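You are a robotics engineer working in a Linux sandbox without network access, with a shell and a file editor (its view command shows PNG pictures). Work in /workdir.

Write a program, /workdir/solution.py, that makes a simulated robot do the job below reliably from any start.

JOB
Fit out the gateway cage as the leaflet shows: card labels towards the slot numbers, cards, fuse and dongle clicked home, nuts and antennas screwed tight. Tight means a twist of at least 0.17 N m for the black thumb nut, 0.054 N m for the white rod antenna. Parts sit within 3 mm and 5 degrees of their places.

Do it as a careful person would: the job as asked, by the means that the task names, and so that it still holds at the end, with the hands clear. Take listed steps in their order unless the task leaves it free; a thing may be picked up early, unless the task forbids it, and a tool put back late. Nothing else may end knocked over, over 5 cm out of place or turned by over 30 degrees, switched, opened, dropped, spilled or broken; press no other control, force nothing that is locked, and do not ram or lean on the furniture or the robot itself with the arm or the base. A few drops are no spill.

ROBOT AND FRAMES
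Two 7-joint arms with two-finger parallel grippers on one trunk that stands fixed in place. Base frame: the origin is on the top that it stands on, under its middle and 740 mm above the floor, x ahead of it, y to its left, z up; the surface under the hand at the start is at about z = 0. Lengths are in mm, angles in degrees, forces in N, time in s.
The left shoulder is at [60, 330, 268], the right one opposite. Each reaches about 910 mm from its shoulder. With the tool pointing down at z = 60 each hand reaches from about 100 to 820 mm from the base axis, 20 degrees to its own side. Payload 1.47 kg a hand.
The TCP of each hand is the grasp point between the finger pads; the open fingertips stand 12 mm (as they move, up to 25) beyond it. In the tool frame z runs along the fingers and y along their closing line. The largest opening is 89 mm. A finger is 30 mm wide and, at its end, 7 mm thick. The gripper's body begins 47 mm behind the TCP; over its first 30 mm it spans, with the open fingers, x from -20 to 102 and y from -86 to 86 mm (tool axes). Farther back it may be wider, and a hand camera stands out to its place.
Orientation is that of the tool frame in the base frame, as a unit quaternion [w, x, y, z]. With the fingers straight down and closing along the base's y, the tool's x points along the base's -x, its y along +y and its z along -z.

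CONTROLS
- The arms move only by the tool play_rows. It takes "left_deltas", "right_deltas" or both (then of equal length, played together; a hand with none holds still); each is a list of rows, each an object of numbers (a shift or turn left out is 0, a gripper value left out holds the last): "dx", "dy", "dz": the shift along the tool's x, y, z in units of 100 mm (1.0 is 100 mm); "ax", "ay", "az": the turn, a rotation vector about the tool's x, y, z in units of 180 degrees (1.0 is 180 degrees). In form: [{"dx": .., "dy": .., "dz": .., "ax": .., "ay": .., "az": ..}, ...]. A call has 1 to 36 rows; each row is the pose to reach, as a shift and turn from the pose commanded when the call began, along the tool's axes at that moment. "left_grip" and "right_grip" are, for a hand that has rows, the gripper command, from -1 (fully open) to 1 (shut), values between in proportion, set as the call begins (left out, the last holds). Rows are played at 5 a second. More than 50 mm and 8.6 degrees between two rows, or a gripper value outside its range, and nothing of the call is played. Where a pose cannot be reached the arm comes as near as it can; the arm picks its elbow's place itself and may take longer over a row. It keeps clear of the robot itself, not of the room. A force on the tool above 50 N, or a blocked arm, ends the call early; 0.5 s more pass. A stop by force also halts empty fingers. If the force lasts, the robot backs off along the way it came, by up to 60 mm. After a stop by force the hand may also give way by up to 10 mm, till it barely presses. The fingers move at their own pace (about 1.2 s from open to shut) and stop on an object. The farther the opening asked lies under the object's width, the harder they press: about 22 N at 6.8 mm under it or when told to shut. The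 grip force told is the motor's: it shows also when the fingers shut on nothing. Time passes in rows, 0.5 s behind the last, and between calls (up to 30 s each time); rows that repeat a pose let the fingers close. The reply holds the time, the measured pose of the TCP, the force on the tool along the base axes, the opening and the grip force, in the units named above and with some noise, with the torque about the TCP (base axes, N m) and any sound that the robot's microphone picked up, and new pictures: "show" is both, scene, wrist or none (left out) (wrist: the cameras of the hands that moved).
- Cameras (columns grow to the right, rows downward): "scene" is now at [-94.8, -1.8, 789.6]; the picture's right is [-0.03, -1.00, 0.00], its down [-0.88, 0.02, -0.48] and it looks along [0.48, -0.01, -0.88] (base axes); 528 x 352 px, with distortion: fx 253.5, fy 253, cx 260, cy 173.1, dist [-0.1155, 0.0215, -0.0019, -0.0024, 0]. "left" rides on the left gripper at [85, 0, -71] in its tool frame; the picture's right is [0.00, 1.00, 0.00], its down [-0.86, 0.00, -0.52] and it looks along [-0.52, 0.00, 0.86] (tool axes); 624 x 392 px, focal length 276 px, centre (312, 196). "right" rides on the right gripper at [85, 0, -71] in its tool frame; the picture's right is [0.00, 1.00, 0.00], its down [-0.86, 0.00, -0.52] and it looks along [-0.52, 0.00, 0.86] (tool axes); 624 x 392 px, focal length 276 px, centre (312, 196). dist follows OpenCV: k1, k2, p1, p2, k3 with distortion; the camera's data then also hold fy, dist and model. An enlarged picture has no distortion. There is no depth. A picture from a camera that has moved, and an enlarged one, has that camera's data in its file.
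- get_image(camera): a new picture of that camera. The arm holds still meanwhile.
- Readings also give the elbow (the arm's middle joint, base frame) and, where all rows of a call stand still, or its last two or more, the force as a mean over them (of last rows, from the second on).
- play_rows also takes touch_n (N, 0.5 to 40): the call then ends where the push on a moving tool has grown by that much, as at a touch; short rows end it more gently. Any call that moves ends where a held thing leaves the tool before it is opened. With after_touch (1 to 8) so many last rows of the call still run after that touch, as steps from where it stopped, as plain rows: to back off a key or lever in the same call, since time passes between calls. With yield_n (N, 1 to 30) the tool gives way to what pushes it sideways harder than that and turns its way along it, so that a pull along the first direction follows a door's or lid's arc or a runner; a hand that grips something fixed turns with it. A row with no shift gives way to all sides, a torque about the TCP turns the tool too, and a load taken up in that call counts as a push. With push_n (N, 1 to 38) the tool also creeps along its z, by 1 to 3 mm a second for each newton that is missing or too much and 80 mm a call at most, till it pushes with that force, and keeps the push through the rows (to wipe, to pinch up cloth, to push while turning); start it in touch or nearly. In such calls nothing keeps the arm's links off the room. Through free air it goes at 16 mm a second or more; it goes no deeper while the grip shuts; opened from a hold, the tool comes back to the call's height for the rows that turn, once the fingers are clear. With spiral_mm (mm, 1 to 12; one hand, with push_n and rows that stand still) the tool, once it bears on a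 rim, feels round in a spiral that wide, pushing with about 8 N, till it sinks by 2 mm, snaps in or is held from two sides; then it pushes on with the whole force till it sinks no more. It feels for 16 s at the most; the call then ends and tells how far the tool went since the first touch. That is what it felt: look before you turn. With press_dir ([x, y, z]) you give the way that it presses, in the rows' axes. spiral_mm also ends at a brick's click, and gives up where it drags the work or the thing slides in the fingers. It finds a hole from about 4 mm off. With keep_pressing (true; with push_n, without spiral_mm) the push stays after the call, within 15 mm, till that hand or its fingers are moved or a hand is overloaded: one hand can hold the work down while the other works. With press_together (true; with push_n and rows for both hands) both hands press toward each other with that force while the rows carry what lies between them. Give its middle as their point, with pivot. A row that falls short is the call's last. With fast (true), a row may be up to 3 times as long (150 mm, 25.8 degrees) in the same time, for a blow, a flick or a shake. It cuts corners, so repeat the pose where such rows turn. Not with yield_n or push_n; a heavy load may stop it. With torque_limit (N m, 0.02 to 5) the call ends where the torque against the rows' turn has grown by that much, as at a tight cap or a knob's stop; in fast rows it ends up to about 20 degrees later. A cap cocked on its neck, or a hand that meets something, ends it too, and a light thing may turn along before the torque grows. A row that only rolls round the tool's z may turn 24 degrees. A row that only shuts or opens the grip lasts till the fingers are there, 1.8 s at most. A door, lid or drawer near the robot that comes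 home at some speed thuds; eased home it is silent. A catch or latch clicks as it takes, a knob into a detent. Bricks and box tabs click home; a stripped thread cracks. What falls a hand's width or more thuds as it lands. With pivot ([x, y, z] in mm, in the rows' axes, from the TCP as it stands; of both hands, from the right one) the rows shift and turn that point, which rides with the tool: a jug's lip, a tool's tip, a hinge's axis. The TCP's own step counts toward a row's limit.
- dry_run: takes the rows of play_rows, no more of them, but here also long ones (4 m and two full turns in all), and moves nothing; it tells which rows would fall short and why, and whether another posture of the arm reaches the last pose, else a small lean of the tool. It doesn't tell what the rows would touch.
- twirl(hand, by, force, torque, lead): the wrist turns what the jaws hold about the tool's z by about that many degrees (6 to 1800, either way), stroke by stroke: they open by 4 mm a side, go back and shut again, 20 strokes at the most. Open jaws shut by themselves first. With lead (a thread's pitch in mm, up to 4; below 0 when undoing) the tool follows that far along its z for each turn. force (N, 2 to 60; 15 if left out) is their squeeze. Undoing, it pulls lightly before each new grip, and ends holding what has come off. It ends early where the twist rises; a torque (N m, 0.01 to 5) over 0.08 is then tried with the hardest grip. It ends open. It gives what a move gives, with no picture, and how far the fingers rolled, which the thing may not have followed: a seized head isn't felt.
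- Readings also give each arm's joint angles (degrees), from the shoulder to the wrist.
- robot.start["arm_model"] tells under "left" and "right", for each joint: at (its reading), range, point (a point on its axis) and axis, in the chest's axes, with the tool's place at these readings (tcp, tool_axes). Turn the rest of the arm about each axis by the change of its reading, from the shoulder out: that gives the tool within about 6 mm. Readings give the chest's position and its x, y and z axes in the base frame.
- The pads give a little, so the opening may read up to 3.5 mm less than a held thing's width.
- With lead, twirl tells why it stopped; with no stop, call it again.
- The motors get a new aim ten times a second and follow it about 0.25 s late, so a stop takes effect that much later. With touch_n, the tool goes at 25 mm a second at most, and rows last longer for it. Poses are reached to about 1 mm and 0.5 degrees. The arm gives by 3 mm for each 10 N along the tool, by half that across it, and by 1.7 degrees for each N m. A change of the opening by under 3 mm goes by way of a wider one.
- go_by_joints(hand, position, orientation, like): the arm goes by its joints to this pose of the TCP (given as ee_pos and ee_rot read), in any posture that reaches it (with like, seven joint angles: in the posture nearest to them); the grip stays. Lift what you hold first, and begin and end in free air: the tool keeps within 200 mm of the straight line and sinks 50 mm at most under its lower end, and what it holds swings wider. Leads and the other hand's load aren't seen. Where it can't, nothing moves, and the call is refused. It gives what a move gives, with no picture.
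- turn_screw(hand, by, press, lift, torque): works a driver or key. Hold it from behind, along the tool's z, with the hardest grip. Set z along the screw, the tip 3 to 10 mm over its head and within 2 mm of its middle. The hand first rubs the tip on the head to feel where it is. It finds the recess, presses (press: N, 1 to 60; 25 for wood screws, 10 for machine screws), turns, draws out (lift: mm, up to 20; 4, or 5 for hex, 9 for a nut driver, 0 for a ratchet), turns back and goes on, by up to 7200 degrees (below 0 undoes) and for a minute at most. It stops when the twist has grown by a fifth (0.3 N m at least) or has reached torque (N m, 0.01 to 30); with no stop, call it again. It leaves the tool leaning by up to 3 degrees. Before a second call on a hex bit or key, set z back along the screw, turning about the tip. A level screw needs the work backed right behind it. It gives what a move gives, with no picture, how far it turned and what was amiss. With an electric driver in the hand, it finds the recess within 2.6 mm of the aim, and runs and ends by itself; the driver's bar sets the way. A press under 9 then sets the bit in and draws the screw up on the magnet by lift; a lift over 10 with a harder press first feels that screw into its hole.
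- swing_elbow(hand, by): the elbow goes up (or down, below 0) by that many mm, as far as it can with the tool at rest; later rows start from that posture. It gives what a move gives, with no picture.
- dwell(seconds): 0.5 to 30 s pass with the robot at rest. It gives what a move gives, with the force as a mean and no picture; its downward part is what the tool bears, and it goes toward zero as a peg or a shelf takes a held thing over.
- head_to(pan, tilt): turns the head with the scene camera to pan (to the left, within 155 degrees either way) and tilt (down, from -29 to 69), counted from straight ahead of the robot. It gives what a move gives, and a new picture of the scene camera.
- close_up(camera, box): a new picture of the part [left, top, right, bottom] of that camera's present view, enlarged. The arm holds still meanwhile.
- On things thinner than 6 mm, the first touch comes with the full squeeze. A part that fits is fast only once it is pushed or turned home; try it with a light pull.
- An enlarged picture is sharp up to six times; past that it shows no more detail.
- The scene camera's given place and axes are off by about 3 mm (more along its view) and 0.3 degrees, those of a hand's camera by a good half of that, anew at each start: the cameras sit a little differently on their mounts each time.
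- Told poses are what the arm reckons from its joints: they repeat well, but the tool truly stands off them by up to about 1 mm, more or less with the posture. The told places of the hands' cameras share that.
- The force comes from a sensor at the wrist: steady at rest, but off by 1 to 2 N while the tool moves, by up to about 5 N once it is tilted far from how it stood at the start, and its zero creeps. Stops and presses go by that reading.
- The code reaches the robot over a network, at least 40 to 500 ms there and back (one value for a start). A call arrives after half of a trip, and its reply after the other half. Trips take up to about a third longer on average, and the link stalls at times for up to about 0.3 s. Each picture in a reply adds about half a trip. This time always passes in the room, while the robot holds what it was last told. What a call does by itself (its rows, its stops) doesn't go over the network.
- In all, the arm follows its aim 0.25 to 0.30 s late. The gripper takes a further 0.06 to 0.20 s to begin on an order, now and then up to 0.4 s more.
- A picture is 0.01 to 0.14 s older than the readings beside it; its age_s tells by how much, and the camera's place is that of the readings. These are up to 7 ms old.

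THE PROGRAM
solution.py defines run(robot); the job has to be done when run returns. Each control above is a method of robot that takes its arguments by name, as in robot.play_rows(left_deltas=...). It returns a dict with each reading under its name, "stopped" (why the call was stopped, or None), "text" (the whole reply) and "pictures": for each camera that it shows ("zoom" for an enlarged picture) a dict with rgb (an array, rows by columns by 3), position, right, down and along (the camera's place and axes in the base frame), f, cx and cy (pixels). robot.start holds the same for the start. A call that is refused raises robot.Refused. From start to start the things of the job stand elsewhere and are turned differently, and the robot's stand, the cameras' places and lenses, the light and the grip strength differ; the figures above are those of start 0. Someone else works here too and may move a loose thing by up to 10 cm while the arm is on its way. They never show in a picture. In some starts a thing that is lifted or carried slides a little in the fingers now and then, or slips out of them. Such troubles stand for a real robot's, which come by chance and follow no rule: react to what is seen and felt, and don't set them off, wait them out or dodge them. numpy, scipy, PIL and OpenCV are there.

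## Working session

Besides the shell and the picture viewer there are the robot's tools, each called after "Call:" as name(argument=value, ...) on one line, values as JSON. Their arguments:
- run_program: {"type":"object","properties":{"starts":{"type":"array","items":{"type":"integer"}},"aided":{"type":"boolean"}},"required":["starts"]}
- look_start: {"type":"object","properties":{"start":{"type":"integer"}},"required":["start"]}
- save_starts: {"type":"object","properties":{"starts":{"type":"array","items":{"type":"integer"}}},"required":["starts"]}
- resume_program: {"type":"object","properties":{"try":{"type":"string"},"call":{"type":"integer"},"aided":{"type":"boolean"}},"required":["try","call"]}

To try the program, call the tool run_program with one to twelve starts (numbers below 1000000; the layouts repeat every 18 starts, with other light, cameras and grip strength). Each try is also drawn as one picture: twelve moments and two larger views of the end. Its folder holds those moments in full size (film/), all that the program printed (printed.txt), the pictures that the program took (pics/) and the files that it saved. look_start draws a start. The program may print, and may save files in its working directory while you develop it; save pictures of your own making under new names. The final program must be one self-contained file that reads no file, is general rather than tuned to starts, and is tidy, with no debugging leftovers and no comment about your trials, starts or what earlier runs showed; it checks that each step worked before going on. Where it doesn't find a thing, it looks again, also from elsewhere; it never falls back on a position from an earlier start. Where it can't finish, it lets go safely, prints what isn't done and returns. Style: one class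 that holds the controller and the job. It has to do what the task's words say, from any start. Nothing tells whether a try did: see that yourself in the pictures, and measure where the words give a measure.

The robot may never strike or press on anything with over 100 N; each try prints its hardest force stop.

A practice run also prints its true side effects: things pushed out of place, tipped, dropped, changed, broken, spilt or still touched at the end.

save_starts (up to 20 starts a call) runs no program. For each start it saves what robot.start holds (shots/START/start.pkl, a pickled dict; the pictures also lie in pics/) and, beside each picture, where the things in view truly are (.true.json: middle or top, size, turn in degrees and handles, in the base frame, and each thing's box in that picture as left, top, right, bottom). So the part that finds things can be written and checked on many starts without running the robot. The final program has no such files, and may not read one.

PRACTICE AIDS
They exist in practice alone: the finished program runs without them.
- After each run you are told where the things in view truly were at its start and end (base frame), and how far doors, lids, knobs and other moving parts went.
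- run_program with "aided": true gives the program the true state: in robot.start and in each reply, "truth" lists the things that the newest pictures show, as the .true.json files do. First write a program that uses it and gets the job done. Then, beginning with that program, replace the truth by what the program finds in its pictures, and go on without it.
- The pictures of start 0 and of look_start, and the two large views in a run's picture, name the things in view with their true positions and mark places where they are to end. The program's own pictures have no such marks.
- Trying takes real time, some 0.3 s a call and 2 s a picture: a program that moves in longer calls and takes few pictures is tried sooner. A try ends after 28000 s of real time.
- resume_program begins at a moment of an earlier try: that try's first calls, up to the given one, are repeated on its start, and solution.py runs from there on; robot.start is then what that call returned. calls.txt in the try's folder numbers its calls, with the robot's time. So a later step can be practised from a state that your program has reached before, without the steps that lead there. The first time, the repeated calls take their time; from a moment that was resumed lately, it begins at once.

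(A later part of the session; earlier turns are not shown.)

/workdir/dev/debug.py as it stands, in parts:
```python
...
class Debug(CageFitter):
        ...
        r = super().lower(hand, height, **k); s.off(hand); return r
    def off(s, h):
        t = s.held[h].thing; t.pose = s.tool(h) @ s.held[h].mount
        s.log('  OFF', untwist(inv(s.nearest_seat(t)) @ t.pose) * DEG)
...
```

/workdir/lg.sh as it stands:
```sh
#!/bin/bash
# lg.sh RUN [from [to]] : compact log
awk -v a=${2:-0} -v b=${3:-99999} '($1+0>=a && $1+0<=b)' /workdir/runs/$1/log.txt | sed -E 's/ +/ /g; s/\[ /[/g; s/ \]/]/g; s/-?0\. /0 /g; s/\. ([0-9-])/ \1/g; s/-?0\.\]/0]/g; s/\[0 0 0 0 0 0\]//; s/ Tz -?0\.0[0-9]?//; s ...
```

Call:
run_program(starts=[72,81,90,99,73,74,75,78,80,85])

```text
start 72: the program ran to its end; ended at 878 s after 528 calls; force stops 0; side effects: cc tray l is still touched; picture: runs/035_start72/film.png
truly, at the start (base frame, mm): gateway cage middle [336.0, -60.0, 51.0], turned -90.0 degrees; white dust filter middle [408.0, -421.0, 48.0], turned -90.0 degrees; fan cassette middle [397.0, -336.0, 48.0], turned -36.0 degrees; lock bar middle [264.0, 224.0, 16.0], turned -90.0 degrees; red supply card middle [408.0, 185.0, 48.0], turned -90.0 degrees; green input card middle [206.0, -186.0, 12.0], turned 167.0 degrees; yellow radio card middle [488.0, 351.0, 49.0], turned 133.0 degrees; black logic card middle [429.0, -201.0, 38.0], turned -89.0 degrees; green input card middle [359.0, 130.0, 48.0], turned -72.0 degrees; blue network card middle [485.0, 60.0, 12.0], turned -25.0 degrees; orange radio card middle [408.0, 225.0, 48.0], turned -90.0 degrees; black thumb nut middle [189.0, -47.0, 9.0], turned -115.0 degrees; black thumb nut middle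 [163.0, 207.0, 9.0], turned 164.0 degrees; brown fuse carrier middle [486.0, -75.0, 17.0], turned -39.0 degrees; purple licence dongle middle [286.0, -370.0, 26.0], turned -90.0 degrees; white rod antenna middle [286.0, -265.0, 36.0], turned -90.0 degrees
truly, at the end (base frame, mm): gateway cage middle [336.0, -60.0, 51.0], turned -90.0 degrees; white dust filter middle [336.0, 37.0, 54.0], turned 90.0 degrees; fan cassette middle [336.0, 17.0, 54.0], turned -90.0 degrees; lock bar middle [264.0, 224.0, 15.0], turned -90.0 degrees; red supply card middle [336.0, -9.0, 54.0], turned -90.0 degrees; green input card middle [336.0, -33.0, 54.0], turned -90.0 degrees; yellow radio card middle [489.0, 351.0, 49.0], turned 133.0 degrees; black logic card middle [336.0, -81.0, 54.0], turned -90.0 degrees; green input card middle [359.0, 131.0, 48.0], turned -73.0 degrees; blue network card middle [485.0, 60.0, 12.0], turned -26.0 degrees; orange radio card middle [408.0, 225.0, 48.0], turned -90.0 degrees; black thumb nut middle [189.0, -47.0, 9.0], turned -115.0 degrees; black thumb nut middle [163.0, 207.0, 9.0], turned 164.0 degrees; white rod antenna middle [286.0, -265.0, 36.0], turned -90.0 degrees; card tray middle [356.0, 225.0, 17.0], turned -90.0 degrees; blue test lead middle [380.0, 425.0, 3.0]
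   r = super().press(hand, force, **k); s.off(hand); return r
                                         ~~~~~^^^^^^
  File "solution.py", line 2050, in off
    t = s.held[h].thing; t.pose = s.tool(h) @ s.held[h].mount
        ^^^^^^^^^^^^^^^
AttributeError: 'NoneType' object has no attribute 'thing'

start 81: the program ran to its end; ended at 621 s after 422 calls; force stops 0; side effects: cc tray l is still touched; picture: runs/035_start81/film.png
truly, at the start (base frame, mm): gateway cage middle [336.0, -160.0, 51.0], turned -90.0 degrees; white dust filter middle [408.0, -521.0, 48.0], turned -90.0 degrees; fan cassette middle [149.0, -439.0, 44.0], turned -22.0 degrees; lock bar middle [264.0, 125.0, 16.0], turned -90.0 degrees; red supply card middle [408.0, 84.0, 48.0], turned -91.0 degrees; green input card middle [453.0, -161.0, 8.0], turned 177.0 degrees; yellow radio card middle [492.0, 252.0, 49.0], turned -47.0 degrees; black logic card middle [217.0, -114.0, 8.0], turned -16.0 degrees; green input card middle [409.0, 164.0, 48.0], turned -91.0 degrees; blue network card middle [246.0, 35.0, 20.0], turned 180.0 degrees; orange radio card middle [626.0, 118.0, 8.0], turned -1.0 degrees; black thumb nut middle [316.0, 50.0, 13.0], turned 20.0 degrees; black thumb nut middle [160.0, 25.0, 9.0], turned 77.0 degrees; brown fuse carrier middle [419.0, -301.0, 17.0], turned 107.0 degrees; purple licence dongle middle [286.0, -470.0, 26.0], turned -90.0 degrees; white rod antenna middle [286.0, -365.0, 36.0], turned -90.0 degrees
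truly, at the end (base frame, mm): gateway cage middle [335.0, -160.0, 51.0], turned -90.0 degrees; white dust filter middle [334.0, -63.0, 54.0], turned 90.0 degrees; fan cassette middle [335.0, -82.0, 54.0], turned 90.0 degrees; lock bar middle [264.0, 125.0, 15.0], turned -90.0 degrees; red supply card middle [335.0, -109.0, 54.0], turned -90.0 degrees; green input card middle [453.0, -161.0, 8.0], turned 177.0 degrees; yellow radio card middle [493.0, 252.0, 49.0], turned -47.0 degrees; black logic card middle [336.0, -180.0, 54.0], turned -90.0 degrees; green input card middle [335.0, -133.0, 54.0], turned -90.0 degrees; blue network card middle [246.0, 35.0, 19.0], turned 180.0 degrees; orange radio card middle [626.0, 118.0, 8.0], turned -1.0 degrees; black thumb nut middle [316.0, 50.0, 12.0], turned 20.0 degrees; black thumb nut middle [160.0, 25.0, 9.0], turned 77.0 degrees; card tray middle [356.0, 125.0, 17.0], turned -91.0 degrees; blue test lead middle [380.0, 325.0, 3.0]; blue test plug middle [259.0, 305.0, 6.0], turned 90.0 degrees
   r = super().press(hand, force, **k); s.off(hand); return r
                                         ~~~~~^^^^^^
  File "solution.py", line 2050, in off
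    t = s.held[h].thing; t.pose = s.tool(h) @ s.held[h].mount
        ^^^^^^^^^^^^^^^
AttributeError: 'NoneType' object has no attribute 'thing'

start 90: the program ran to its end; ended at 657 s after 416 calls; force stops 0; side effects: cc tray l is still touched; picture: runs/035_start90/film.png
truly, at the start (base frame, mm): gateway cage middle [336.0, -60.0, 51.0], turned -90.0 degrees; white dust filter middle [408.0, -421.0, 48.0], turned -90.0 degrees; fan cassette middle [397.0, -336.0, 48.0], turned -36.0 degrees; lock bar middle [264.0, 224.0, 16.0], turned -90.0 degrees; red supply card middle [408.0, 185.0, 48.0], turned -90.0 degrees; green input card middle [206.0, -186.0, 12.0], turned 167.0 degrees; yellow radio card middle [488.0, 351.0, 49.0], turned 133.0 degrees; black logic card middle [429.0, -201.0, 38.0], turned -89.0 degrees; green input card middle [359.0, 130.0, 48.0], turned -72.0 degrees; blue network card middle [485.0, 60.0, 12.0], turned -25.0 degrees; orange radio card middle [408.0, 225.0, 48.0], turned -90.0 degrees; black thumb nut middle [189.0, -47.0, 9.0], turned -115.0 degrees; black thumb nut middle [163.0, 207.0, 9.0], turned 164.0 degrees; brown fuse carrier middle [486.0, -75.0, 17.0], turned -39.0 degrees; purple licence dongle middle [286.0, -370.0, 26.0], turned -90.0 degrees; white rod antenna middle [286.0, -265.0, 36.0], turned -90.0 degrees
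truly, at the end (base frame, mm): gateway cage middle [336.0, -60.0, 51.0], turned -90.0 degrees; white dust filter middle [336.0, 37.0, 54.0], turned 90.0 degrees; fan cassette middle [336.0, 17.0, 54.0], turned -90.0 degrees; lock bar middle [264.0, 224.0, 15.0], turned -90.0 degrees; red supply card middle [336.0, -9.0, 54.0], turned -90.0 degrees; green input card middle [206.0, -186.0, 12.0], turned 165.0 degrees; yellow radio card middle [489.0, 351.0, 49.0], turned 133.0 degrees; black logic card middle [336.0, -80.0, 54.0], turned -90.0 degrees; green input card middle [336.0, -33.0, 54.0], turned -90.0 degrees; blue network card middle [484.0, 60.0, 12.0], turned -26.0 degrees; orange radio card middle [408.0, 225.0, 48.0], turned -90.0 degrees; black thumb nut middle [189.0, -47.0, 9.0], turned -115.0 degrees; black thumb nut middle [163.0, 207.0, 9.0], turned 164.0 degrees; white rod antenna middle [286.0, -265.0, 36.0], turned -90.0 degrees; card tray middle [356.0, 225.0, 17.0], turned -90.0 degrees; blue test lead middle [380.0, 425.0, 3.0]
   r = super().press(hand, force, **k); s.off(hand); return r
                                         ~~~~~^^^^^^
  File "solution.py", line 2050, in off
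    t = s.held[h].thing; t.pose = s.tool(h) @ s.held[h].mount
        ^^^^^^^^^^^^^^^
AttributeError: 'NoneType' object has no attribute 'thing'

start 99: the program ran to its end; ended at 679 s after 426 calls; force stops 0; side effects: cc tray l is still touched; picture: runs/035_start99/film.png
truly, at the start (base frame, mm): gateway cage middle [336.0, -160.0, 51.0], turned -90.0 degrees; white dust filter middle [408.0, -521.0, 48.0], turned -90.0 degrees; lock bar middle [264.0, 125.0, 16.0], turned -90.0 degrees; red supply card middle [408.0, 84.0, 48.0], turned -91.0 degrees; green input card middle [453.0, -161.0, 8.0], turned 177.0 degrees; yellow radio card middle [492.0, 252.0, 49.0], turned -47.0 degrees; black logic card middle [217.0, -114.0, 8.0], turned -16.0 degrees; green input card middle [409.0, 164.0, 48.0], turned -91.0 degrees; blue network card middle [246.0, 35.0, 20.0], turned 180.0 degrees; orange radio card middle [626.0, 118.0, 8.0], turned -1.0 degrees; black thumb nut middle [316.0, 50.0, 13.0], turned 20.0 degrees; black thumb nut middle [160.0, 25.0, 9.0], turned 77.0 degrees; brown fuse carrier middle [419.0, -301.0, 17.0], turned 107.0 degrees; purple licence dongle middle [286.0, -470.0, 26.0], turned -90.0 degrees; white rod antenna middle [286.0, -365.0, 36.0], turned -90.0 degrees; white rod antenna middle [286.0, -415.0, 36.0], turned -90.0 degrees
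truly, at the end (base frame, mm): gateway cage middle [336.0, -160.0, 51.0], turned -90.0 degrees; white dust filter middle [336.0, -63.0, 54.0], turned 90.0 degrees; fan cassette middle [336.0, -83.0, 54.0], turned 90.0 degrees; lock bar middle [264.0, 126.0, 15.0], turned -90.0 degrees; red supply card middle [336.0, -109.0, 54.0], turned -90.0 degrees; green input card middle [453.0, -161.0, 8.0], turned 177.0 degrees; yellow radio card middle [493.0, 252.0, 49.0], turned -47.0 degrees; black logic card middle [336.0, -181.0, 54.0], turned -90.0 degrees; green input card middle [336.0, -133.0, 54.0], turned -90.0 degrees; blue network card middle [247.0, 35.0, 19.0], turned 180.0 degrees; orange radio card middle [626.0, 118.0, 8.0], turned -1.0 degrees; black thumb nut middle [316.0, 50.0, 12.0], turned 20.0 degrees; black thumb nut middle [160.0, 25.0, 9.0], turned 77.0 degrees; card tray middle [357.0, 125.0, 17.0], turned -91.0 degrees; blue test lead middle [380.0, 325.0, 3.0]; blue test plug middle [259.0, 305.0, 6.0], turned 90.0 degrees
   r = super().press(hand, force, **k); s.off(hand); return r
                                         ~~~~~^^^^^^
  File "solution.py", line 2050, in off
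    t = s.held[h].thing; t.pose = s.tool(h) @ s.held[h].mount
        ^^^^^^^^^^^^^^^
AttributeError: 'NoneType' object has no attribute 'thing'

start 73: the program ran to its end; ended at 2146 s after 1123 calls; force stops 0; side effects: none; picture: runs/035_start73/film.png
truly, at the start (base frame, mm): gateway cage middle [336.0, -160.0, 51.0], turned -90.0 degrees; white dust filter middle [408.0, -521.0, 48.0], turned -90.0 degrees; fan cassette middle [491.0, -219.0, 44.0], turned -32.0 degrees; lock bar middle [264.0, 125.0, 16.0], turned -90.0 degrees; red supply card middle [458.0, -47.0, 12.0], turned -130.0 degrees; green input card middle [202.0, -285.0, 8.0], turned -81.0 degrees; yellow radio card middle [414.0, 311.0, 10.0], turned 92.0 degrees; black logic card middle [233.0, -561.0, 15.0], turned -81.0 degrees; green input card middle [109.0, 124.0, 8.0], turned -25.0 degrees; blue network card middle [408.0, 45.0, 48.0], turned -90.0 degrees; orange radio card middle [408.0, 125.0, 48.0], turned -90.0 degrees; black thumb nut middle [231.0, -38.0, 9.0], turned 138.0 degrees; black thumb nut middle [180.0, -31.0, 9.0], turned -22.0 degrees; brown fuse carrier middle [359.0, -300.0, 7.0], turned 178.0 degrees; purple licence dongle middle [286.0, -470.0, 26.0], turned -90.0 degrees; white rod antenna middle [286.0, -365.0, 36.0], turned -90.0 degrees
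truly, at the end (base frame, mm): gateway cage middle [336.0, -160.0, 51.0], turned -90.0 degrees; white dust filter middle [337.0, -63.0, 54.0], turned 90.0 degrees; fan cassette middle [336.0, -83.0, 54.0], turned -90.0 degrees; lock bar middle [289.0, -160.0, 85.0], turned -90.0 degrees; red supply card middle [336.0, -109.0, 54.0], turned -90.0 degrees; green input card middle [336.0, -133.0, 54.0], turned -90.0 degrees; yellow radio card middle [336.0, -157.0, 54.0], turned -90.0 degrees; black logic card middle [336.0, -181.0, 54.0], turned -90.0 degrees; green input card middle [336.0, -205.0, 54.0], turned -90.0 degrees; blue network card middle [336.0, -229.0, 54.0], turned -90.0 degrees; orange radio card middle [336.0, -253.0, 54.0], turned -90.0 degrees; black thumb nut middle [289.0, -274.0, 98.0], turned 121.0 degrees; black thumb nut middle [289.0, -45.0, 98.0], turned -75.0 degrees; brown fuse carrier middle [376.0, -109.0, 97.0], turned 104.0 degrees; purple licence dongle middle [376.0, -181.0, 102.0], turned -90.0 degrees; white rod antenna middle [376.0, -157.0, 116.0], turned -20.0 degrees
the cage is fitted out

start 74: the program ran to its end; ended at 2307 s after 1097 calls; force stops 0; side effects: none; picture: runs/035_start74/film.png
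truly, at the start (base frame, mm): gateway cage middle [272.0, -163.0, 51.0], turned 93.0 degrees; white dust filter middle [408.0, -521.0, 48.0], turned -90.0 degrees; fan cassette middle [268.0, -608.0, 44.0], turned 87.0 degrees; lock bar middle [264.0, 125.0, 16.0], turned -90.0 degrees; red supply card middle [132.0, 61.0, 8.0], turned 53.0 degrees; yellow radio card middle [644.0, 119.0, 8.0], turned -21.0 degrees; black logic card middle [436.0, -269.0, 8.0], turned -104.0 degrees; green input card middle [408.0, 165.0, 48.0], turned -90.0 degrees; blue network card middle [408.0, 45.0, 48.0], turned -90.0 degrees; orange radio card middle [470.0, -109.0, 8.0], turned 116.0 degrees; black thumb nut middle [373.0, -144.0, 9.0], turned -67.0 degrees; black thumb nut middle [489.0, 302.0, 9.0], turned 146.0 degrees; brown fuse carrier middle [385.0, -332.0, 21.0], turned 89.0 degrees; purple licence dongle middle [286.0, -470.0, 26.0], turned -90.0 degrees; white rod antenna middle [286.0, -365.0, 36.0], turned -90.0 degrees; white rod antenna middle [286.0, -415.0, 36.0], turned -90.0 degrees
truly, at the end (base frame, mm): gateway cage middle [272.0, -161.0, 51.0], turned 95.0 degrees; white dust filter middle [280.0, -257.0, 54.0], turned 95.0 degrees; fan cassette middle [278.0, -238.0, 54.0], turned 95.0 degrees; lock bar middle [319.0, -156.0, 85.0], turned -85.0 degrees; red supply card middle [276.0, -212.0, 54.0], turned 95.0 degrees; green input card middle [268.0, -116.0, 54.0], turned 95.0 degrees; yellow radio card middle [272.0, -163.0, 54.0], turned 95.0 degrees; black logic card middle [270.0, -140.0, 54.0], turned 95.0 degrees; green input card middle [274.0, -188.0, 54.0], turned 95.0 degrees; blue network card middle [266.0, -92.0, 54.0], turned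 95.0 degrees; orange radio card middle [264.0, -68.0, 54.0], turned 95.0 degrees; black thumb nut middle [309.0, -43.0, 98.0], turned -147.0 degrees; black thumb nut middle [328.0, -271.0, 98.0], turned -14.0 degrees; brown fuse carrier middle [236.0, -215.0, 97.0], turned 55.0 degrees; purple licence dongle middle [230.0, -143.0, 102.0], turned -86.0 degrees; white rod antenna middle [224.0, -71.0, 116.0], turned -132.0 degrees
the cage is fitted out

start 75: the program ran to its end; ended at 2408 s after 1026 calls; force stops 0; side effects: none; picture: runs/035_start75/film.png
truly, at the start (base frame, mm): gateway cage middle [303.0, -186.0, 51.0], turned -97.0 degrees; white dust filter middle [408.0, -521.0, 48.0], turned -90.0 degrees; fan cassette middle [408.0, -465.0, 48.0], turned -90.0 degrees; lock bar middle [264.0, 125.0, 16.0], turned -90.0 degrees; red supply card middle [474.0, -92.0, 14.0], turned -145.0 degrees; green input card middle [408.0, -365.0, 48.0], turned -90.0 degrees; yellow radio card middle [174.0, 171.0, 8.0], turned -179.0 degrees; black logic card middle [357.0, -582.0, 12.0], turned -95.0 degrees; green input card middle [534.0, 213.0, 8.0], turned -172.0 degrees; blue network card middle [411.0, 30.0, 48.0], turned 88.0 degrees; orange radio card middle [408.0, 125.0, 48.0], turned -90.0 degrees; black thumb nut middle [314.0, 38.0, 13.0], turned 19.0 degrees; black thumb nut middle [313.0, 155.0, 13.0], turned -96.0 degrees; brown fuse carrier middle [333.0, -417.0, 21.0], turned 2.0 degrees; purple licence dongle middle [286.0, -470.0, 26.0], turned -90.0 degrees; white rod antenna middle [286.0, -365.0, 36.0], turned -90.0 degrees
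truly, at the end (base frame, mm): gateway cage middle [303.0, -186.0, 51.0], turned -97.0 degrees; white dust filter middle [315.0, -89.0, 54.0], turned 83.0 degrees; fan cassette middle [312.0, -109.0, 54.0], turned -97.0 degrees; lock bar middle [256.0, -180.0, 85.0], turned -97.0 degrees; red supply card middle [309.0, -135.0, 54.0], turned -97.0 degrees; green input card middle [306.0, -159.0, 54.0], turned -97.0 degrees; yellow radio card middle [303.0, -183.0, 54.0], turned -97.0 degrees; black logic card middle [300.0, -207.0, 54.0], turned -97.0 degrees; green input card middle [297.0, -231.0, 54.0], turned -97.0 degrees; blue network card middle [294.0, -255.0, 54.0], turned -97.0 degrees; orange radio card middle [291.0, -278.0, 54.0], turned -97.0 degrees; black thumb nut middle [242.0, -294.0, 98.0], turned -78.0 degrees; black thumb nut middle [270.0, -66.0, 98.0], turned 167.0 degrees; brown fuse carrier middle [349.0, -140.0, 97.0], turned 10.0 degrees; purple licence dongle middle [340.0, -212.0, 102.0], turned -96.0 degrees; white rod antenna middle [331.0, -283.0, 116.0], turned -77.0 degrees
the cage is fitted out

start 78: the program ran to its end; ended at 2504 s after 1215 calls; force stops 0; side effects: none; picture: runs/035_start78/film.png
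truly, at the start (base frame, mm): gateway cage middle [286.0, -210.0, 51.0], turned -90.0 degrees; white dust filter middle [358.0, -571.0, 48.0], turned -90.0 degrees; fan cassette middle [172.0, -295.0, 44.0], turned -172.0 degrees; lock bar middle [214.0, 75.0, 16.0], turned -90.0 degrees; red supply card middle [434.0, -96.0, 11.0], turned -50.0 degrees; green input card middle [358.0, -415.0, 48.0], turned -90.0 degrees; yellow radio card middle [358.0, 155.0, 48.0], turned -90.0 degrees; green input card middle [138.0, 94.0, 9.0], turned 167.0 degrees; blue network card middle [358.0, -5.0, 48.0], turned -90.0 degrees; orange radio card middle [153.0, -119.0, 8.0], turned 178.0 degrees; black thumb nut middle [350.0, 223.0, 9.0], turned -180.0 degrees; black thumb nut middle [453.0, 8.0, 9.0], turned -27.0 degrees; brown fuse carrier middle [480.0, -623.0, 17.0], turned -30.0 degrees; purple licence dongle middle [236.0, -520.0, 26.0], turned -90.0 degrees; white rod antenna middle [236.0, -415.0, 36.0], turned -90.0 degrees; white rod antenna middle [236.0, -465.0, 36.0], turned -90.0 degrees
truly, at the end (base frame, mm): gateway cage middle [285.0, -209.0, 51.0], turned -89.0 degrees; white dust filter middle [284.0, -113.0, 54.0], turned 91.0 degrees; fan cassette middle [285.0, -132.0, 54.0], turned 91.0 degrees; lock bar middle [238.0, -210.0, 85.0], turned -89.0 degrees; red supply card middle [285.0, -158.0, 54.0], turned -89.0 degrees; green input card middle [285.0, -182.0, 54.0], turned -89.0 degrees; yellow radio card middle [285.0, -207.0, 54.0], turned -89.0 degrees; black logic card middle [285.0, -230.0, 54.0], turned -89.0 degrees; green input card middle [286.0, -254.0, 54.0], turned -89.0 degrees; blue network card middle [286.0, -278.0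, 54.0], turned -89.0 degrees; orange radio card middle [286.0, -302.0, 54.0], turned -89.0 degrees; black thumb nut middle [239.0, -324.0, 98.0], turned 61.0 degrees; black thumb nut middle [237.0, -95.0, 98.0], turned -91.0 degrees; brown fuse carrier middle [325.0, -158.0, 97.0], turned -43.0 degrees; purple licence dongle middle [325.0, -230.0, 102.0], turned -89.0 degrees; white rod antenna middle [326.0, -302.0, 116.0], turned -105.0 degrees
the cage is fitted out

start 80: the program ran to its end; ended at 2322 s after 1218 calls; force stops 0; side effects: none; picture: runs/035_start80/film.png
truly, at the start (base frame, mm): gateway cage middle [319.0, -71.0, 51.0], turned 79.0 degrees; white dust filter middle [416.0, -416.0, 48.0], turned -90.0 degrees; fan cassette middle [416.0, -360.0, 48.0], turned -90.0 degrees; lock bar middle [264.0, 225.0, 16.0], turned -90.0 degrees; red supply card middle [408.0, 185.0, 48.0], turned -90.0 degrees; green input card middle [290.0, -297.0, 19.0], turned 2.0 degrees; yellow radio card middle [327.0, 159.0, 42.0], turned 176.0 degrees; black logic card middle [263.0, -504.0, 15.0], turned -90.0 degrees; green input card middle [593.0, 217.0, 8.0], turned 5.0 degrees; blue network card middle [408.0, 145.0, 48.0], turned -90.0 degrees; orange radio card middle [408.0, 225.0, 48.0], turned -90.0 degrees; black thumb nut middle [158.0, 195.0, 9.0], turned 145.0 degrees; black thumb nut middle [440.0, 79.0, 9.0], turned 145.0 degrees; brown fuse carrier middle [513.0, -428.0, 7.0], turned 92.0 degrees; purple licence dongle middle [294.0, -364.0, 26.0], turned -90.0 degrees; white rod antenna middle [329.0, -257.0, 10.0], turned -88.0 degrees
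truly, at the end (base frame, mm): gateway cage middle [319.0, -71.0, 51.0], turned 79.0 degrees; white dust filter middle [301.0, -166.0, 54.0], turned 79.0 degrees; fan cassette middle [305.0, -147.0, 54.0], turned 79.0 degrees; lock bar middle [366.0, -79.0, 85.0], turned -101.0 degrees; red supply card middle [309.0, -121.0, 54.0], turned 79.0 degrees; green input card middle [328.0, -27.0, 54.0], turned 79.0 degrees; yellow radio card middle [319.0, -74.0, 54.0], turned 79.0 degrees; black logic card middle [323.0, -51.0, 54.0], turned 79.0 degrees; green input card middle [314.0, -97.0, 54.0], turned 79.0 degrees; blue network card middle [332.0, -3.0, 54.0], turned 79.0 degrees; orange radio card middle [337.0, 20.0, 54.0], turned 79.0 degrees; black thumb nut middle [344.0, -192.0, 98.0], turned 91.0 degrees; black thumb nut middle [387.0, 33.0, 98.0], turned 40.0 degrees; brown fuse carrier middle [270.0, -114.0, 97.0], turned 50.0 degrees; purple licence dongle middle [284.0, -43.0, 102.0], turned -102.0 degrees; white rod antenna middle [280.0, -67.0, 116.0], turned 40.0 degrees
the cage is fitted out

start 85: the program ran to its end; ended at 2380 s after 1128 calls; force stops 0; side effects: none; picture: runs/035_start85/film.png
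truly, at the start (base frame, mm): gateway cage middle [336.0, 240.0, 51.0], turned -90.0 degrees; white dust filter middle [408.0, -121.0, 48.0], turned -90.0 degrees; fan cassette middle [379.0, -224.0, 44.0], turned -83.0 degrees; lock bar middle [264.0, 525.0, 16.0], turned -90.0 degrees; red supply card middle [480.0, 189.0, 8.0], turned 151.0 degrees; green input card middle [178.0, 136.0, 8.0], turned -116.0 degrees; yellow radio card middle [434.0, 589.0, 28.0], turned 5.0 degrees; black logic card middle [153.0, -28.0, 8.0], turned -162.0 degrees; blue network card middle [408.0, 445.0, 48.0], turned -90.0 degrees; orange radio card middle [408.0, 525.0, 48.0], turned -90.0 degrees; black thumb nut middle [348.0, 390.0, 9.0], turned -104.0 degrees; black thumb nut middle [512.0, 362.0, 9.0], turned -48.0 degrees; brown fuse carrier middle [395.0, 84.0, 17.0], turned -167.0 degrees; purple licence dongle middle [286.0, -70.0, 26.0], turned -90.0 degrees; white rod antenna middle [286.0, 35.0, 36.0], turned -90.0 degrees; white rod antenna middle [286.0, -15.0, 36.0], turned -90.0 degrees
truly, at the end (base frame, mm): gateway cage middle [336.0, 240.0, 51.0], turned -90.0 degrees; white dust filter middle [335.0, 338.0, 54.0], turned -90.0 degrees; fan cassette middle [336.0, 317.0, 54.0], turned 90.0 degrees; lock bar middle [288.0, 241.0, 85.0], turned 90.0 degrees; red supply card middle [336.0, 291.0, 54.0], turned -90.0 degrees; green input card middle [336.0, 195.0, 54.0], turned -90.0 degrees; yellow radio card middle [336.0, 243.0, 54.0], turned -90.0 degrees; black logic card middle [336.0, 219.0, 54.0], turned -90.0 degrees; green input card middle [336.0, 267.0, 54.0], turned -90.0 degrees; blue network card middle [336.0, 171.0, 54.0], turned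 -90.0 degrees; orange radio card middle [336.0, 147.0, 54.0], turned -90.0 degrees; black thumb nut middle [289.0, 126.0, 98.0], turned 35.0 degrees; black thumb nut middle [289.0, 355.0, 98.0], turned -116.0 degrees; brown fuse carrier middle [376.0, 291.0, 97.0], turned -102.0 degrees; purple licence dongle middle [376.0, 219.0, 102.0], turned -91.0 degrees; white rod antenna middle [376.0, 243.0, 116.0], turned -61.0 degrees
the cage is fitted out
```

```bash
cd /workdir && sed -i 's/^    def off(s, h):$/    def off(s, h):\n        if not s.held[h]: return/' dev/debug.py; for s in 72 81 90 99 73 74 75 78 80 85; do echo == $s; grep SAY runs/035_start$s/log.txt | grep -v "is fitted" | cut -c1-150; done; tail -22 runs/035_start72/log.txt | head -5 | cut -c1-220
```

```text
== 72
387 633 SAY the black card of slot 4 didn't go home
== 81
== 90
== 99
== 73
776 1262 SAY the nut 2 has moved
== 74
== 75
== 78
65 85 SAY a move was stopped: stopped (left hand): the arm was blocked; the commanded pose is now the measured one
128 167 SAY a move was stopped: stopped (left hand): the arm was blocked; the commanded pose is now the measured one
== 80
822 1479 SAY the fuse has to be grasped anew
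== 85
                                                               ~~~~~~~~~~~~~~~~^^^^^^^
  File "solution.py", line 1919, in fit_part
    self.lift(hand)
    ~~~~~~~~~^^^^^^
  File "solution.py", line 1608, in lift
```

```bash
cd /workdir && W=230 ./lg.sh 035_start72 345 480 | cut -c1-230 | head -150
```

```text
345 561 . go_b r [16 12 0 109 -2 76 73.]  @ [487.2 -208.8 173.7] F [0.1 0.2 0.2] w 38.1 0.0
348 565 . go_b r [45 -13 2 142 -33 61 62.]  @ [369.3 -137.3 177.] F [-0.1 -0.1 0] w 38.1 0.1
350 566 JUDGE black card of slot 4 2 merit 0.68 score 0.76 n 688 at [429.1 -200.4 38.3] up 0.86 fc 20 moved [0.2 -0.5 -0.3 -1.5 -2.3 0.8]
350 566 PICK black card of slot 4 80 left cost 40 w 30.0 44.0 [6.6 0 5.3] [-0.3 0 -1.] [52.2 32.3 0 100.2 16.7 35.9 -49.7]
351 570 . go_b r [-25 -32 0 72 0 115 60]  @ [261.6 -424.5 665.] F [-0.1 0.2 0.2] w 38.1 0.0
352 572 l  {g0.01} @ [281.6 299 665.2] F [-1.2 -0.5 -1.8] w 44.0 0.1
353 574 . go_b l [49 25 2 99 13 44 -46.]  @ [429.3 -175.1 160.1] F [-0.7 -0.1 -1.7] w 44.0 0.1
354 576 l [-10.3 0.4 34.9 -0.2 0.3 0.2] {touch_n: 8} @ [428.9 -174.6 123.3] F [-0.7 -0.4 -1.7] w 44.0 0.0
356 578 JUDGE black card of slot 4 3 merit 0.53 score 0.65 n 1112 at [429.5 -201 38.7] up 0.84 fc 20 moved [0.1 0.3 0 0.2 -1.4 -0.2]
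356 578 JUDGE black card of slot 4 1 merit 0.64 score 0.80 n 368 at [430.3 -200.3 39.3] up 0.82 fc 20 moved [-1.1 0.4 0.9 1 -2 -1.]
357 579 l [-4.6 1.1 7.2 1.6 3.1 0.6] {touch_n: 8} @ [427.3 -172.1 116.2] F [-0.6 -0.4 -1.8] w 44.0 0.0
358 582 l [-0.3 -0.7 27.7 0.1 -0.2 0] {touch_n: 5} @ [429.3 -181.3 89.6] F [-0.8 -0.8 -1.2] w 44.0 0.3
359 583 l [0 0.5 -0.5 -0.1 0.3 -0.1]  @ [428.5 -180.8 89.7] F [0 -1.8 -1.5] w 44.0 0.1 Tz 0.1
360 584 l  {g1.0} @ [428.7 -180.8 89.7] F [-0.2 -2.4 -1.9] w 30.5 27.8
361 586 l [3.4 -0.2 -9.4 0 0 0] {touch_n: 6} @ [428.1 -180.9 98.4] F [-0.9 -3.1 -4.3] w 30.5 27.4 Tz 0.15
362 589 l [10.1 -0.7 -28.2 0 0 0] {touch_n: 20} @ [428.4 -180.4 129.7] F [-0.4 -0.4 -2.8] w 30.5 27.7
363 591 l [28.1 -1.9 -78.8 0 0 0]  @ [427.9 -180.6 213.4] F [-0.5 -0.2 -2.4] w 30.5 27.9
365 592 HOLD black card of slot 4 score 0.71 n 385 fc 20 [-1.1 -0.1 0.8 0.2 0.6 -0.5]
366 594 . go_b l [51 18 3 96 4 62 -38.]  @ [390.5 -145.8 225.] F [-0.3 0 -2.5] w 30.5 27.7
367 595 . go_b l [57 18 4 93 -8 82 -28.]  @ [337.1 -93.5 222.] F [-0.8 -0.3 -1.5] w 30.0 27.9
369 597 HOLD black card of slot 4 score 0.75 n 385 fc 20 [-0.1 0.1 0.1 0.1 -0.2 0]
371 598 JUDGE cage 1 merit 0.34 score 0.71 n 1060 at [336.8 -58.8 51.6] up 1.00 fc 0 moved [0.3 0.3 0.1 0 0 0]
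372 601 l [11.6 -0.2 41.5 0 0.5 -0.2] {touch_n: 6} @ [336.9 -93.2 178.9] F [-0.7 -0.2 -1.6] w 30.0 28.6
374 602 HOLD black card of slot 4 score 0.63 n 385 fc 20 [0 0 -0.2 -0.1 0.2 0.1]
376 604 JUDGE cage 1 merit 0.26 score 0.81 n 954 at [336.5 -58.7 51.6] up 1.00 fc 0 moved [0 -0.3 0 0 0 0]
377 607 l [3.2 -0.1 12.2 0 0 0] {touch_n: 4} @ [336.9 -93.2 174.8] F [-0.6 0.1 -0.7] w 30.0 27.8 | row 7 (left hand): TOUCH 
377 607 OFF [-0.2 0.2 67.9 0 -0.4 0.3]
378 619 l  {push_n: 8, spiral_mm: 3.5} @ [337.5 -96.8 154.2] F [-0.5 1.5 -0.4] w 30.0 28.2 | row 4 (left hand): it sank and bears again, or is held from two sides [the left tool went since the first touch: [0.9, -2.9, -20.3]]
378 619 OFF [3.7 0.1 47.1 -1.4 -1 0]
379 620 l [11.5 -1.4 45.7 0 0 0] {touch_n: 7} @ [337.5 -96.8 154.] F [-0.8 2.2 -0.1] w 30.0 28.0 | row 3 (left hand): TOUCH 
379 620 OFF [3.7 0.1 46.9 -1.4 -1 0]
380 622 l  {push_n: 6} @ [337.6 -97 153.8] F [-2.2 3.6 6.4] w 30.0 28.0
380 622 OFF [3.8 0.2 46.8 -1.3 -0.8 0.1]
381 623 l  {push_n: 12} @ [337.9 -96.9 153.3] F [-3.4 5.6 12.1] w 30.0 27.8
381 623 OFF [3.6 0.5 46.3 -1.4 -0.6 0]
382 625 l  {push_n: 17} @ [338.1 -97.2 152.6] F [-3.9 7.2 15.6] w 30.0 28.0
382 625 OFF [3.9 0.7 45.6 -1.4 -0.6 0]
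383 626 l  {push_n: 22} @ [338.3 -97.1 151.8] F [-4.5 8.4 20.3] w 30.0 27.8
383 626 OFF [3.8 0.9 44.8 -1.3 -0.7 0.1]
384 628 l  {push_n: 26} @ [338.5 -97.2 151.] F [-5.7 10.5 25.4] w 30.0 28.1
384 628 OFF [3.9 1.2 44 -1.3 -0.6 0.1]
385 630 l  {push_n: 30} @ [338.8 -97.3 150] F [-6.8 14.1 29.6] w 30.0 28.3
385 630 OFF [3.9 1.5 43.1 -1.1 -0.4 0.3]
386 631 l  {push_n: 36} @ [338.6 -97.1 142.2] F [-7.6 13.5 30.3] w 30.0 28.2
386 631 OFF [3.7 1.4 35.3 -1 -0.4 0.2]
387 633 l  {push_n: 1} @ [338.3 -96.1 142.1] F [-0.2 2.3 -0.2] w 30.0 28.2
387 633 OFF [2.9 1 35 -1.1 -0.9 0.2]
387 633 SAY the black card of slot 4 didnt go home
388 635 l [-19.9 2 -78.5 0 0 0]  @ [337.7 -97.2 223.4] F [-0.6 -0.2 -2.] w 30.0 27.9
389 639 . go_b l [53 6 -4 108 -69 21 -4.]  @ [503.2 -157.4 374.1] F [-1.8 -1.7 -3.1] w 30.0 27.4 Tz 0.35
390 639 REFUSED go_by_joints [57 0 -20 135 -156 -82 25.] it found no way there; nothing moved
391 639 REFUSED go_by_joints [55 3 -12 122 -113 -31 10] it found no way there; nothing moved
392 641 . go_b l [51 4 -5 115 -93 -5 5.]  @ [419.1 -183.8 337.7] F [-1.6 -1.4 -2.1] w 30.0 27.9 Tz 0.32
393 643 . go_b l [49 3 -6 121 -114 -31 11.]  @ [302.3 -135.4 269.] F [-0.4 -1 -3.1] w 30.0 28.2 Tz 0.15
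394 645 . go_b l [44 0 -8 135 -156 -82 25.]  @ [124.3 154.5 240.2] F [-0.7 -0.4 -1.] w 30.0 28.6
395 646 . go_b l [54 6 -19 138 -155 -75 19.]  @ [125 154.7 189.8] F [-0.4 -0.6 -1.3] w 30.0 27.9
396 651 l [-76.9 0.6 85.2 0 0 0] {touch_n: 5} @ [124.9 154.6 75.5] F [-0.6 -0.6 -1.3] w 30.0 28.1
397 653 l [-17.2 0.3 18.9 -0.1 0 0] {touch_n: 3} @ [125.4 154.4 67.2] F [-0.4 -0.5 -0.4] w 30.0 27.5 | row 8 (left hand): TOUCH 
398 655 l  {g0.14} @ [125.3 154.4 67.2] F [-0.5 -0.7 -1.] w 38.1 0.1
399 656 l [0 0 -35 0 0 0]  @ [148.5 155.1 93.2] F [-0.2 -0.3 -1.] w 38.1 0.0
400 658 l [40 -0.4 -44.5 0 0 0]  @ [147.9 154.5 153.3] F [-0.8 -0.4 -0.8] w 38.1 0.0
400 658 DUMP cpu 97
400 658 PART black card of slot 4
401 659 . go_b l [52 7 -19 133 -156 -78 18.]  @ [147.3 154.3 203.4] F [-0.7 -0.5 -0.9] w 38.1 0.1
402 662 . go_b l [60 -1 -4 126 -66 23 73.]  @ [397.9 -135.7 271.8] F [-1.3 -1.3 -2.6] w 38.1 0.0 Tz 0.21
403 664 . go_b l [75 -6 4 137 -2 86 134.]  @ [117.2 89.2 157.2] F [-1.3 -0.3 -0.6] w 38.1 0.0 Tz -0.16
406 671 . go_b l [7 -32 0 72 0 115 60]  @ [281.4 298.7 664.4] F [-1.1 -0.3 -2.4] w 38.1 0.1
407 673 . go_b r [6 -10 1 75 7 107 22.]  @ [443.4 -251.7 545.7] F [0.5 0.1 -0.2] w 38.1 0.0
408 676 . go_b r [70 33 -1 82 20 90 -50]  @ [166.9 184.7 168.4] F [-0.2 0.1 0.1] w 38.1 0.1
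410 678 JUDGE black card of slot 4 2 merit 0.14 score 0.20 n 601 at [92.2 154 14.5] up 0.52 fc 20 moved [-13.1 0.5 -3.4 -0.3 -0.9 -0.8]
411 680 . go_b r [50 20 1 80 15 95 -49.]  @ [331.3 111.2 291.3] F [-0.1 0.1 0.1] w 38.1 0.0
412 683 . go_b r [-23 -32 0 72 -1 115 -49.]  @ [263.1 -424.4 665.2] F [0 0.4 -0.2] w 38.1 0.1
413 686 . go_b l [76 -12 3 126 -10 80 142.]  @ [168.2 -8.5 246.7] F [-0.9 -0.2 -1.5] w 38.1 0.1
415 689 . go_b l [92 -1 -16 116 5 96 162.]  @ [118.2 3 239.9] F [-0.9 -0.2 -0.8] w 38.1 0.0 Tz -0.1
417 696 . go_b l [95 -36 -25 127 -7 95 -82.]  @ [178.7 85.3 335.9] F [-0.5 0.1 -1.4] w 38.1 0.1
418 698 . go_b l [120 -43 -33 143 -12 90 -141.]  @ [88.1 102.5 247.2] F [-0.6 0 -1.] w 38.1 0.1
420 700 . go_b l [51 -31 -15 140 3 83 -142.]  @ [258.4 154.9 247.] F [-0.5 0 -1.6] w 38.1 0.0
422 702 . go_b l [16 -41 -16 149 6 94 -144.]  @ [233.5 285.2 237.5] F [-0.2 0 -1.4] w 38.1 0.1
424 705 . go_b l [67 -34 0 144 4 99 -141.]  @ [109.9 161.6 242.] F [-0.7 0 -0.6] w 38.1 0.1
426 710 . go_b l [60 -10 3 141 6 78 -116.]  @ [159 92.9 147.3] F [-0.7 0 -0.9] w 38.1 0.0
429 714 . go_b l [31 -12 -6 136 14 89 -129.]  @ [259.7 165.7 198.5] F [-0.7 -0.2 -1.2] w 38.1 0.0
430 715 . go_b l [3 -8 -16 154 27 90 -141.]  @ [210.4 243.7 142.7] F [-0.9 -1.1 -1.5] w 38.1 0.0
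432 717 JUDGE black card of slot 4 2 merit 0.56 score 0.65 n 777 at [98 154.6 8.2] up 0.15 fc 20 moved [0 0.1 -0.3 -2.4 0.3 179.7]
433 719 . go_b l [35 -12 -6 135 13 90 -111.]  @ [254.6 160.9 198.4] F [-0.4 -0.3 -1.] w 38.1 0.1
434 720 . go_b l [64 -9 2 140 4 80 -81.]  @ [150.2 89.7 148.7] F [-1 -0.1 -0.4] w 38.1 0.1 Tz -0.1
437 724 . go_b l [38 -5 2 128 12 91 -112.]  @ [245.2 107.5 203.4] F [-0.7 -0.2 -0.7] w 38.1 0.0
438 725 . go_b l [14 8 -1 135 25 95 -144.]  @ [239.9 175.8 142.6] F [-0.7 -1.1 -0.9] w 38.1 0.1
440 726 JUDGE black card of slot 4 2 merit 0.63 score 0.69 n 993 at [97.3 154.5 6.9] up 0.14 fc 20 moved [-1.4 0.1 -0.9 -0.1 -0.5 0.1]
440 726 PICK black card of slot 4 80 left cost 144 w 2.4 16.4 [6 -34 1.2] [-1 0 0] [113.3 -9.7 -20 166.5 152.7 -25.7 -152.3]
441 729 l  {g0.63} @ [240 175.6 142.7] F [-0.6 -0.8 -1.] w 15.9 0.0
442 731 . go_b l [51 -15 -7 132 71 41 -123.]  @ [355.2 -94.9 338.3] F [-0.9 -1.2 -2.6] w 15.9 0.0 Tz 0.21
443 734 . go_b l [117 -34 -20 159 157 -57 -158.]  @ [113.5 188.7 160.4] F [-0.8 0 -1.9] w 15.9 0.1
444 738 l [0.9 12 84.7 0.1 0.1 -0.2] {touch_n: 8} @ [113.4 187.6 74.4] F [-1 0.5 -1.7] w 15.9 0.0
446 739 JUDGE black card of slot 4 3 merit 0.68 score 0.74 n 1496 at [97.4 154.7 7.4] up 0.14 fc 20 moved [0.4 -0.2 0.2 0 -0.1 0.1]
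446 739 JUDGE black card of slot 4 1 merit 0.83 score 0.93 n 565 at [97.5 155.1 8.1] up 0.14 fc 20 moved [0.6 -0.4 0.2 0.1 -0.1 -0.1]
447 741 l [-1.1 -0.7 6.6 -0.2 0 0.1] {touch_n: 8} @ [115.6 188.6 67.8] F [-0.7 0.2 -1.9] w 15.9 0.1
448 744 l [-0.1 0.6 26.7 -0.2 0 0.1] {touch_n: 5} @ [118.4 188.8 41.2] F [-0.7 0 -2.2] w 15.9 0.0
449 745 l  {g1.0} @ [118.4 188.6 41.2] F [-0.9 0.4 -2.] w 2.4 25.4
450 747 l [0 -1.4 -9.9 0 0 0] {touch_n: 6} @ [118.2 188.9 51.1] F [-0.8 0.4 -2.7] w 2.4 24.6
451 750 l [0.1 -4.1 -29.7 0 0 0] {touch_n: 20} @ [118.7 188.6 81.6] F [-0.9 0.3 -2.7] w 2.4 25.2
452 752 l [0.2 -11.7 -84 0 0 0]  @ [118.5 188.5 166.] F [-1.3 0.7 -3.1] w 2.4 24.5
454 753 HOLD black card of slot 4 score 0.95 n 473 fc 20 [0.4 -0.1 -0.8 0.3 -0.1 0.1]
455 758 . go_b l [89 -29 -15 150 120 -18 -60]  @ [279.5 -0.6 239.4] F [-1.1 -0.6 -3.4] w 2.4 24.3 Tz 0.18
456 758 REFUSED go_by_joints [7 -4 0 128 24 69 141.] it found no way there; nothing moved
457 758 REFUSED go_by_joints [48 -16 -8 139 72 26 41.] it found no way there; nothing moved
458 758 REFUSED go_by_joints [68 -23 -12 145 96 4 -9.] it found no way there; nothing moved
459 760 . go_b l [76 -26 -11 149 106 -6 -31.]  @ [327.7 -25.8 271.1] F [-1.1 -1.1 -3.5] w 2.4 24.4 Tz 0.25
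460 761 . go_b l [65 -22 -9 145 97 5 -10]  @ [367.9 -38.5 293.7] F [-1 -1.1 -3.3] w 2.4 24.6 Tz 0.25
461 763 . go_b l [48 -16 -8 139 72 26 41.]  @ [421.4 -24.9 293.3] F [-1.1 -1 -3.4] w 2.4 24.6 Tz 0.24
462 766 . go_b l [12 -4 -5 128 23 69 142.]  @ [430.1 200.7 189.9] F [-0.1 0.2 -2.5] w 2.4 25.0
463 768 r  {g0.10} @ [261.7 -424.4 665.] F [0.2 0.3 -0.1] w 40.0 0.1
464 771 . go_b r [2 -18 -17 140 4 35 -37.]  @ [503 -436.5 240.9] F [0.1 -0.2 -0.4] w 40.0 0.0
465 774 . go_b r [44 18 20 147 14 -50 -11.]  @ [349.9 146.6 185.7] F [0.4 0 -0.5] w 40.0 0.1
467 775 HOLD black card of slot 4 score 0.94 n 493 fc 20 [0.6 0.2 0.2 -0.5 0.3 0.2]
468 777 r [-0.1 -0.5 15.7 0 0.5 0.2] {touch_n: 8} @ [358.3 157.6 178.8] F [0.3 0.1 -0.3] w 40.0 0.1
470 778 JUDGE black card of slot 4 2 merit 0.78 score 0.86 n 782 at [408 228.2 151.4] up 0.40 fc 20 moved [-2 -0.1 -0.2 0 -1.5 0.3]
470 778 JUDGE black card of slot 4 1 merit 0.78 score 0.92 n 157 at [407.7 227.1 152.2] up 0.41 fc 20 moved [0.7 -0.3 1.3 -0.3 0.8 0.2]
471 780 r [-2 0.1 7.5 -0.3 0.6 -0.3] {touch_n: 8} @ [361.9 162.5 173.9] F [0.3 0.1 -0.2] w 40.0 0.0
472 782 r [-0.2 0.1 26.9 -0.4 0.1 -0.3] {touch_n: 5} @ [376.2 182.5 162.7] F [0.3 0 -0.3] w 40.0 0.1
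473 784 r  {g1.0} @ [376.1 182.6 162.8] F [0.9 -0.4 0] w 30.0 27.3
474 785 l  {g0.76} @ [430.2 200.1 190] F [-0.7 -0.4 -2.] w 10.0 0.1
475 787 l [0 0 -60 0 0 0]  @ [443.8 221.4 243.9] F [-0.3 -0.1 -1.7] w 10.0 0.1
476 790 . go_b l [7 -32 0 72 0 115 60]  @ [281 299 665.4] F [-0.9 -0.4 -2.1] w 10.0 0.1
478 791 HOLD black card of slot 4 score 0.92 n 458 fc 20 [-0.1 -0.4 -0.5 0.5 -1 0.2]
479 795 . go_b r [44 -7 7 113 5 44 60]  @ [402.4 109.6 369.] F [0.2 0.2 -1.] w 30.0 27.6
480 798 . go_b r [43 -16 1 134 -1 63 134.]  @ [336.2 -67.2 223.] F [-0.2 0.2 -1.1] w 30.0 27.8
```

```bash
cd /workdir && W=230 ./lg.sh 035_start78 55 70 | cut -c1-230; echo; W=230 ./lg.sh 035_start78 120 135 | cut -c1-230
```

```text
56 75 . go_b r [16 0 8 114 18 68 -103.]  @ [459.6 -79.2 247.8] F [0.8 -0.3 0.1] w 0.0 17.6
58 77 . go_b r [35 -9 0 124 16 74 -121.]  @ [347.3 -57.5 247.5] F [0.7 0 -0.4] w 0.0 17.8
60 79 . go_b r [52 -18 1 131 14 77 -131.]  @ [218 -27.5 247.3] F [0.4 -0.5 -0.2] w 0.0 18.2
62 80 . go_b r [55 -18 1 136 26 82 -132.]  @ [143.7 -27.9 235.5] F [1 -0.2 0] w 0.0 18.0
64 83 . go_b r [-23 -32 0 72 -1 115 -59.]  @ [262.2 -425.1 665.7] F [-0.2 -0.5 0.5] w 0.0 18.1
65 85 . go_b l [24 -30 -4 77 -22 102 -46.]  @ [358.7 335.7 676.3] F [1.2 0 0.5] w 0.0 22.5 | stopped (left hand): the arm was blocked [the left forearm leant on something, up to 37 N, stops so far: 1]
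65 85 SAY a move was stopped: stopped (left hand): the arm was blocked; the commanded pose is now the measured one
69 94 l  {g1.0} @ [358.6 335.3 676.3] F [1.4 -0.1 0.3] w 0.0 22.7 | [the left forearm leant on something, up to 8 N, stops so far: 1]
70 96 r  {g1.0} @ [262.7 -424 664.6] F [0.4 -0.3 0] w 0.0 18.4 | [the left forearm leant on something, up to 8 N, stops so far: 1]

121 159 . go_b r [35 -10 0 124 16 73 -121.]  @ [346.4 -57.3 247.2] F [0.9 -0.4 -0.2] w 0.0 17.8 | [stops so far: 1]
123 161 . go_b r [53 -18 1 131 14 77 -132.]  @ [218.4 -27.1 246.7] F [0.5 -0.5 0] w 0.0 18.1 | [stops so far: 1]
125 163 . go_b r [55 -18 1 136 26 82 -132.]  @ [143.2 -27.3 234.8] F [1 -0.7 -0.2] w 0.0 17.9 | [stops so far: 1]
127 165 . go_b r [-23 -32 0 72 -1 115 -59.]  @ [262.2 -424.9 665.4] F [0.1 -0.6 0.2] w 0.0 18.3 | [stops so far: 1]
128 167 . go_b l [24 -30 -4 79 -25 98 -31.]  @ [374 339.5 681.2] F [1.4 -0.1 0.4] w 0.0 23.1 | stopped (left hand): the arm was blocked [the left forearm leant on something, up to 33 N, stops so far: 2]
128 167 SAY a move was stopped: stopped (left hand): the arm was blocked; the commanded pose is now the measured one
132 176 l  {g1.0} @ [374.1 339.4 681.1] F [1.5 0.1 0.3] w 0.0 22.6 | [stops so far: 2]
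133 177 r  {g1.0} @ [263 -424.5 665.1] F [0.3 -0.6 0.2] w 0.0 18.4 | [stops so far: 2]
134 178 . go_b l [9 -32 0 73 0 114 -31.]  @ [281.8 298.9 664.5] F [0.9 0.3 0.6] w 0.0 22.1 | [the left forearm leant on something, up to 9 N, stops so far: 2]
135 181 . go_b r [-45 15 0 99 15 55 -53.]  @ [506.1 -726.7 247.] F [0.5 -0.4 0.5] w 0.0 17.9 | [stops so far: 2]
```

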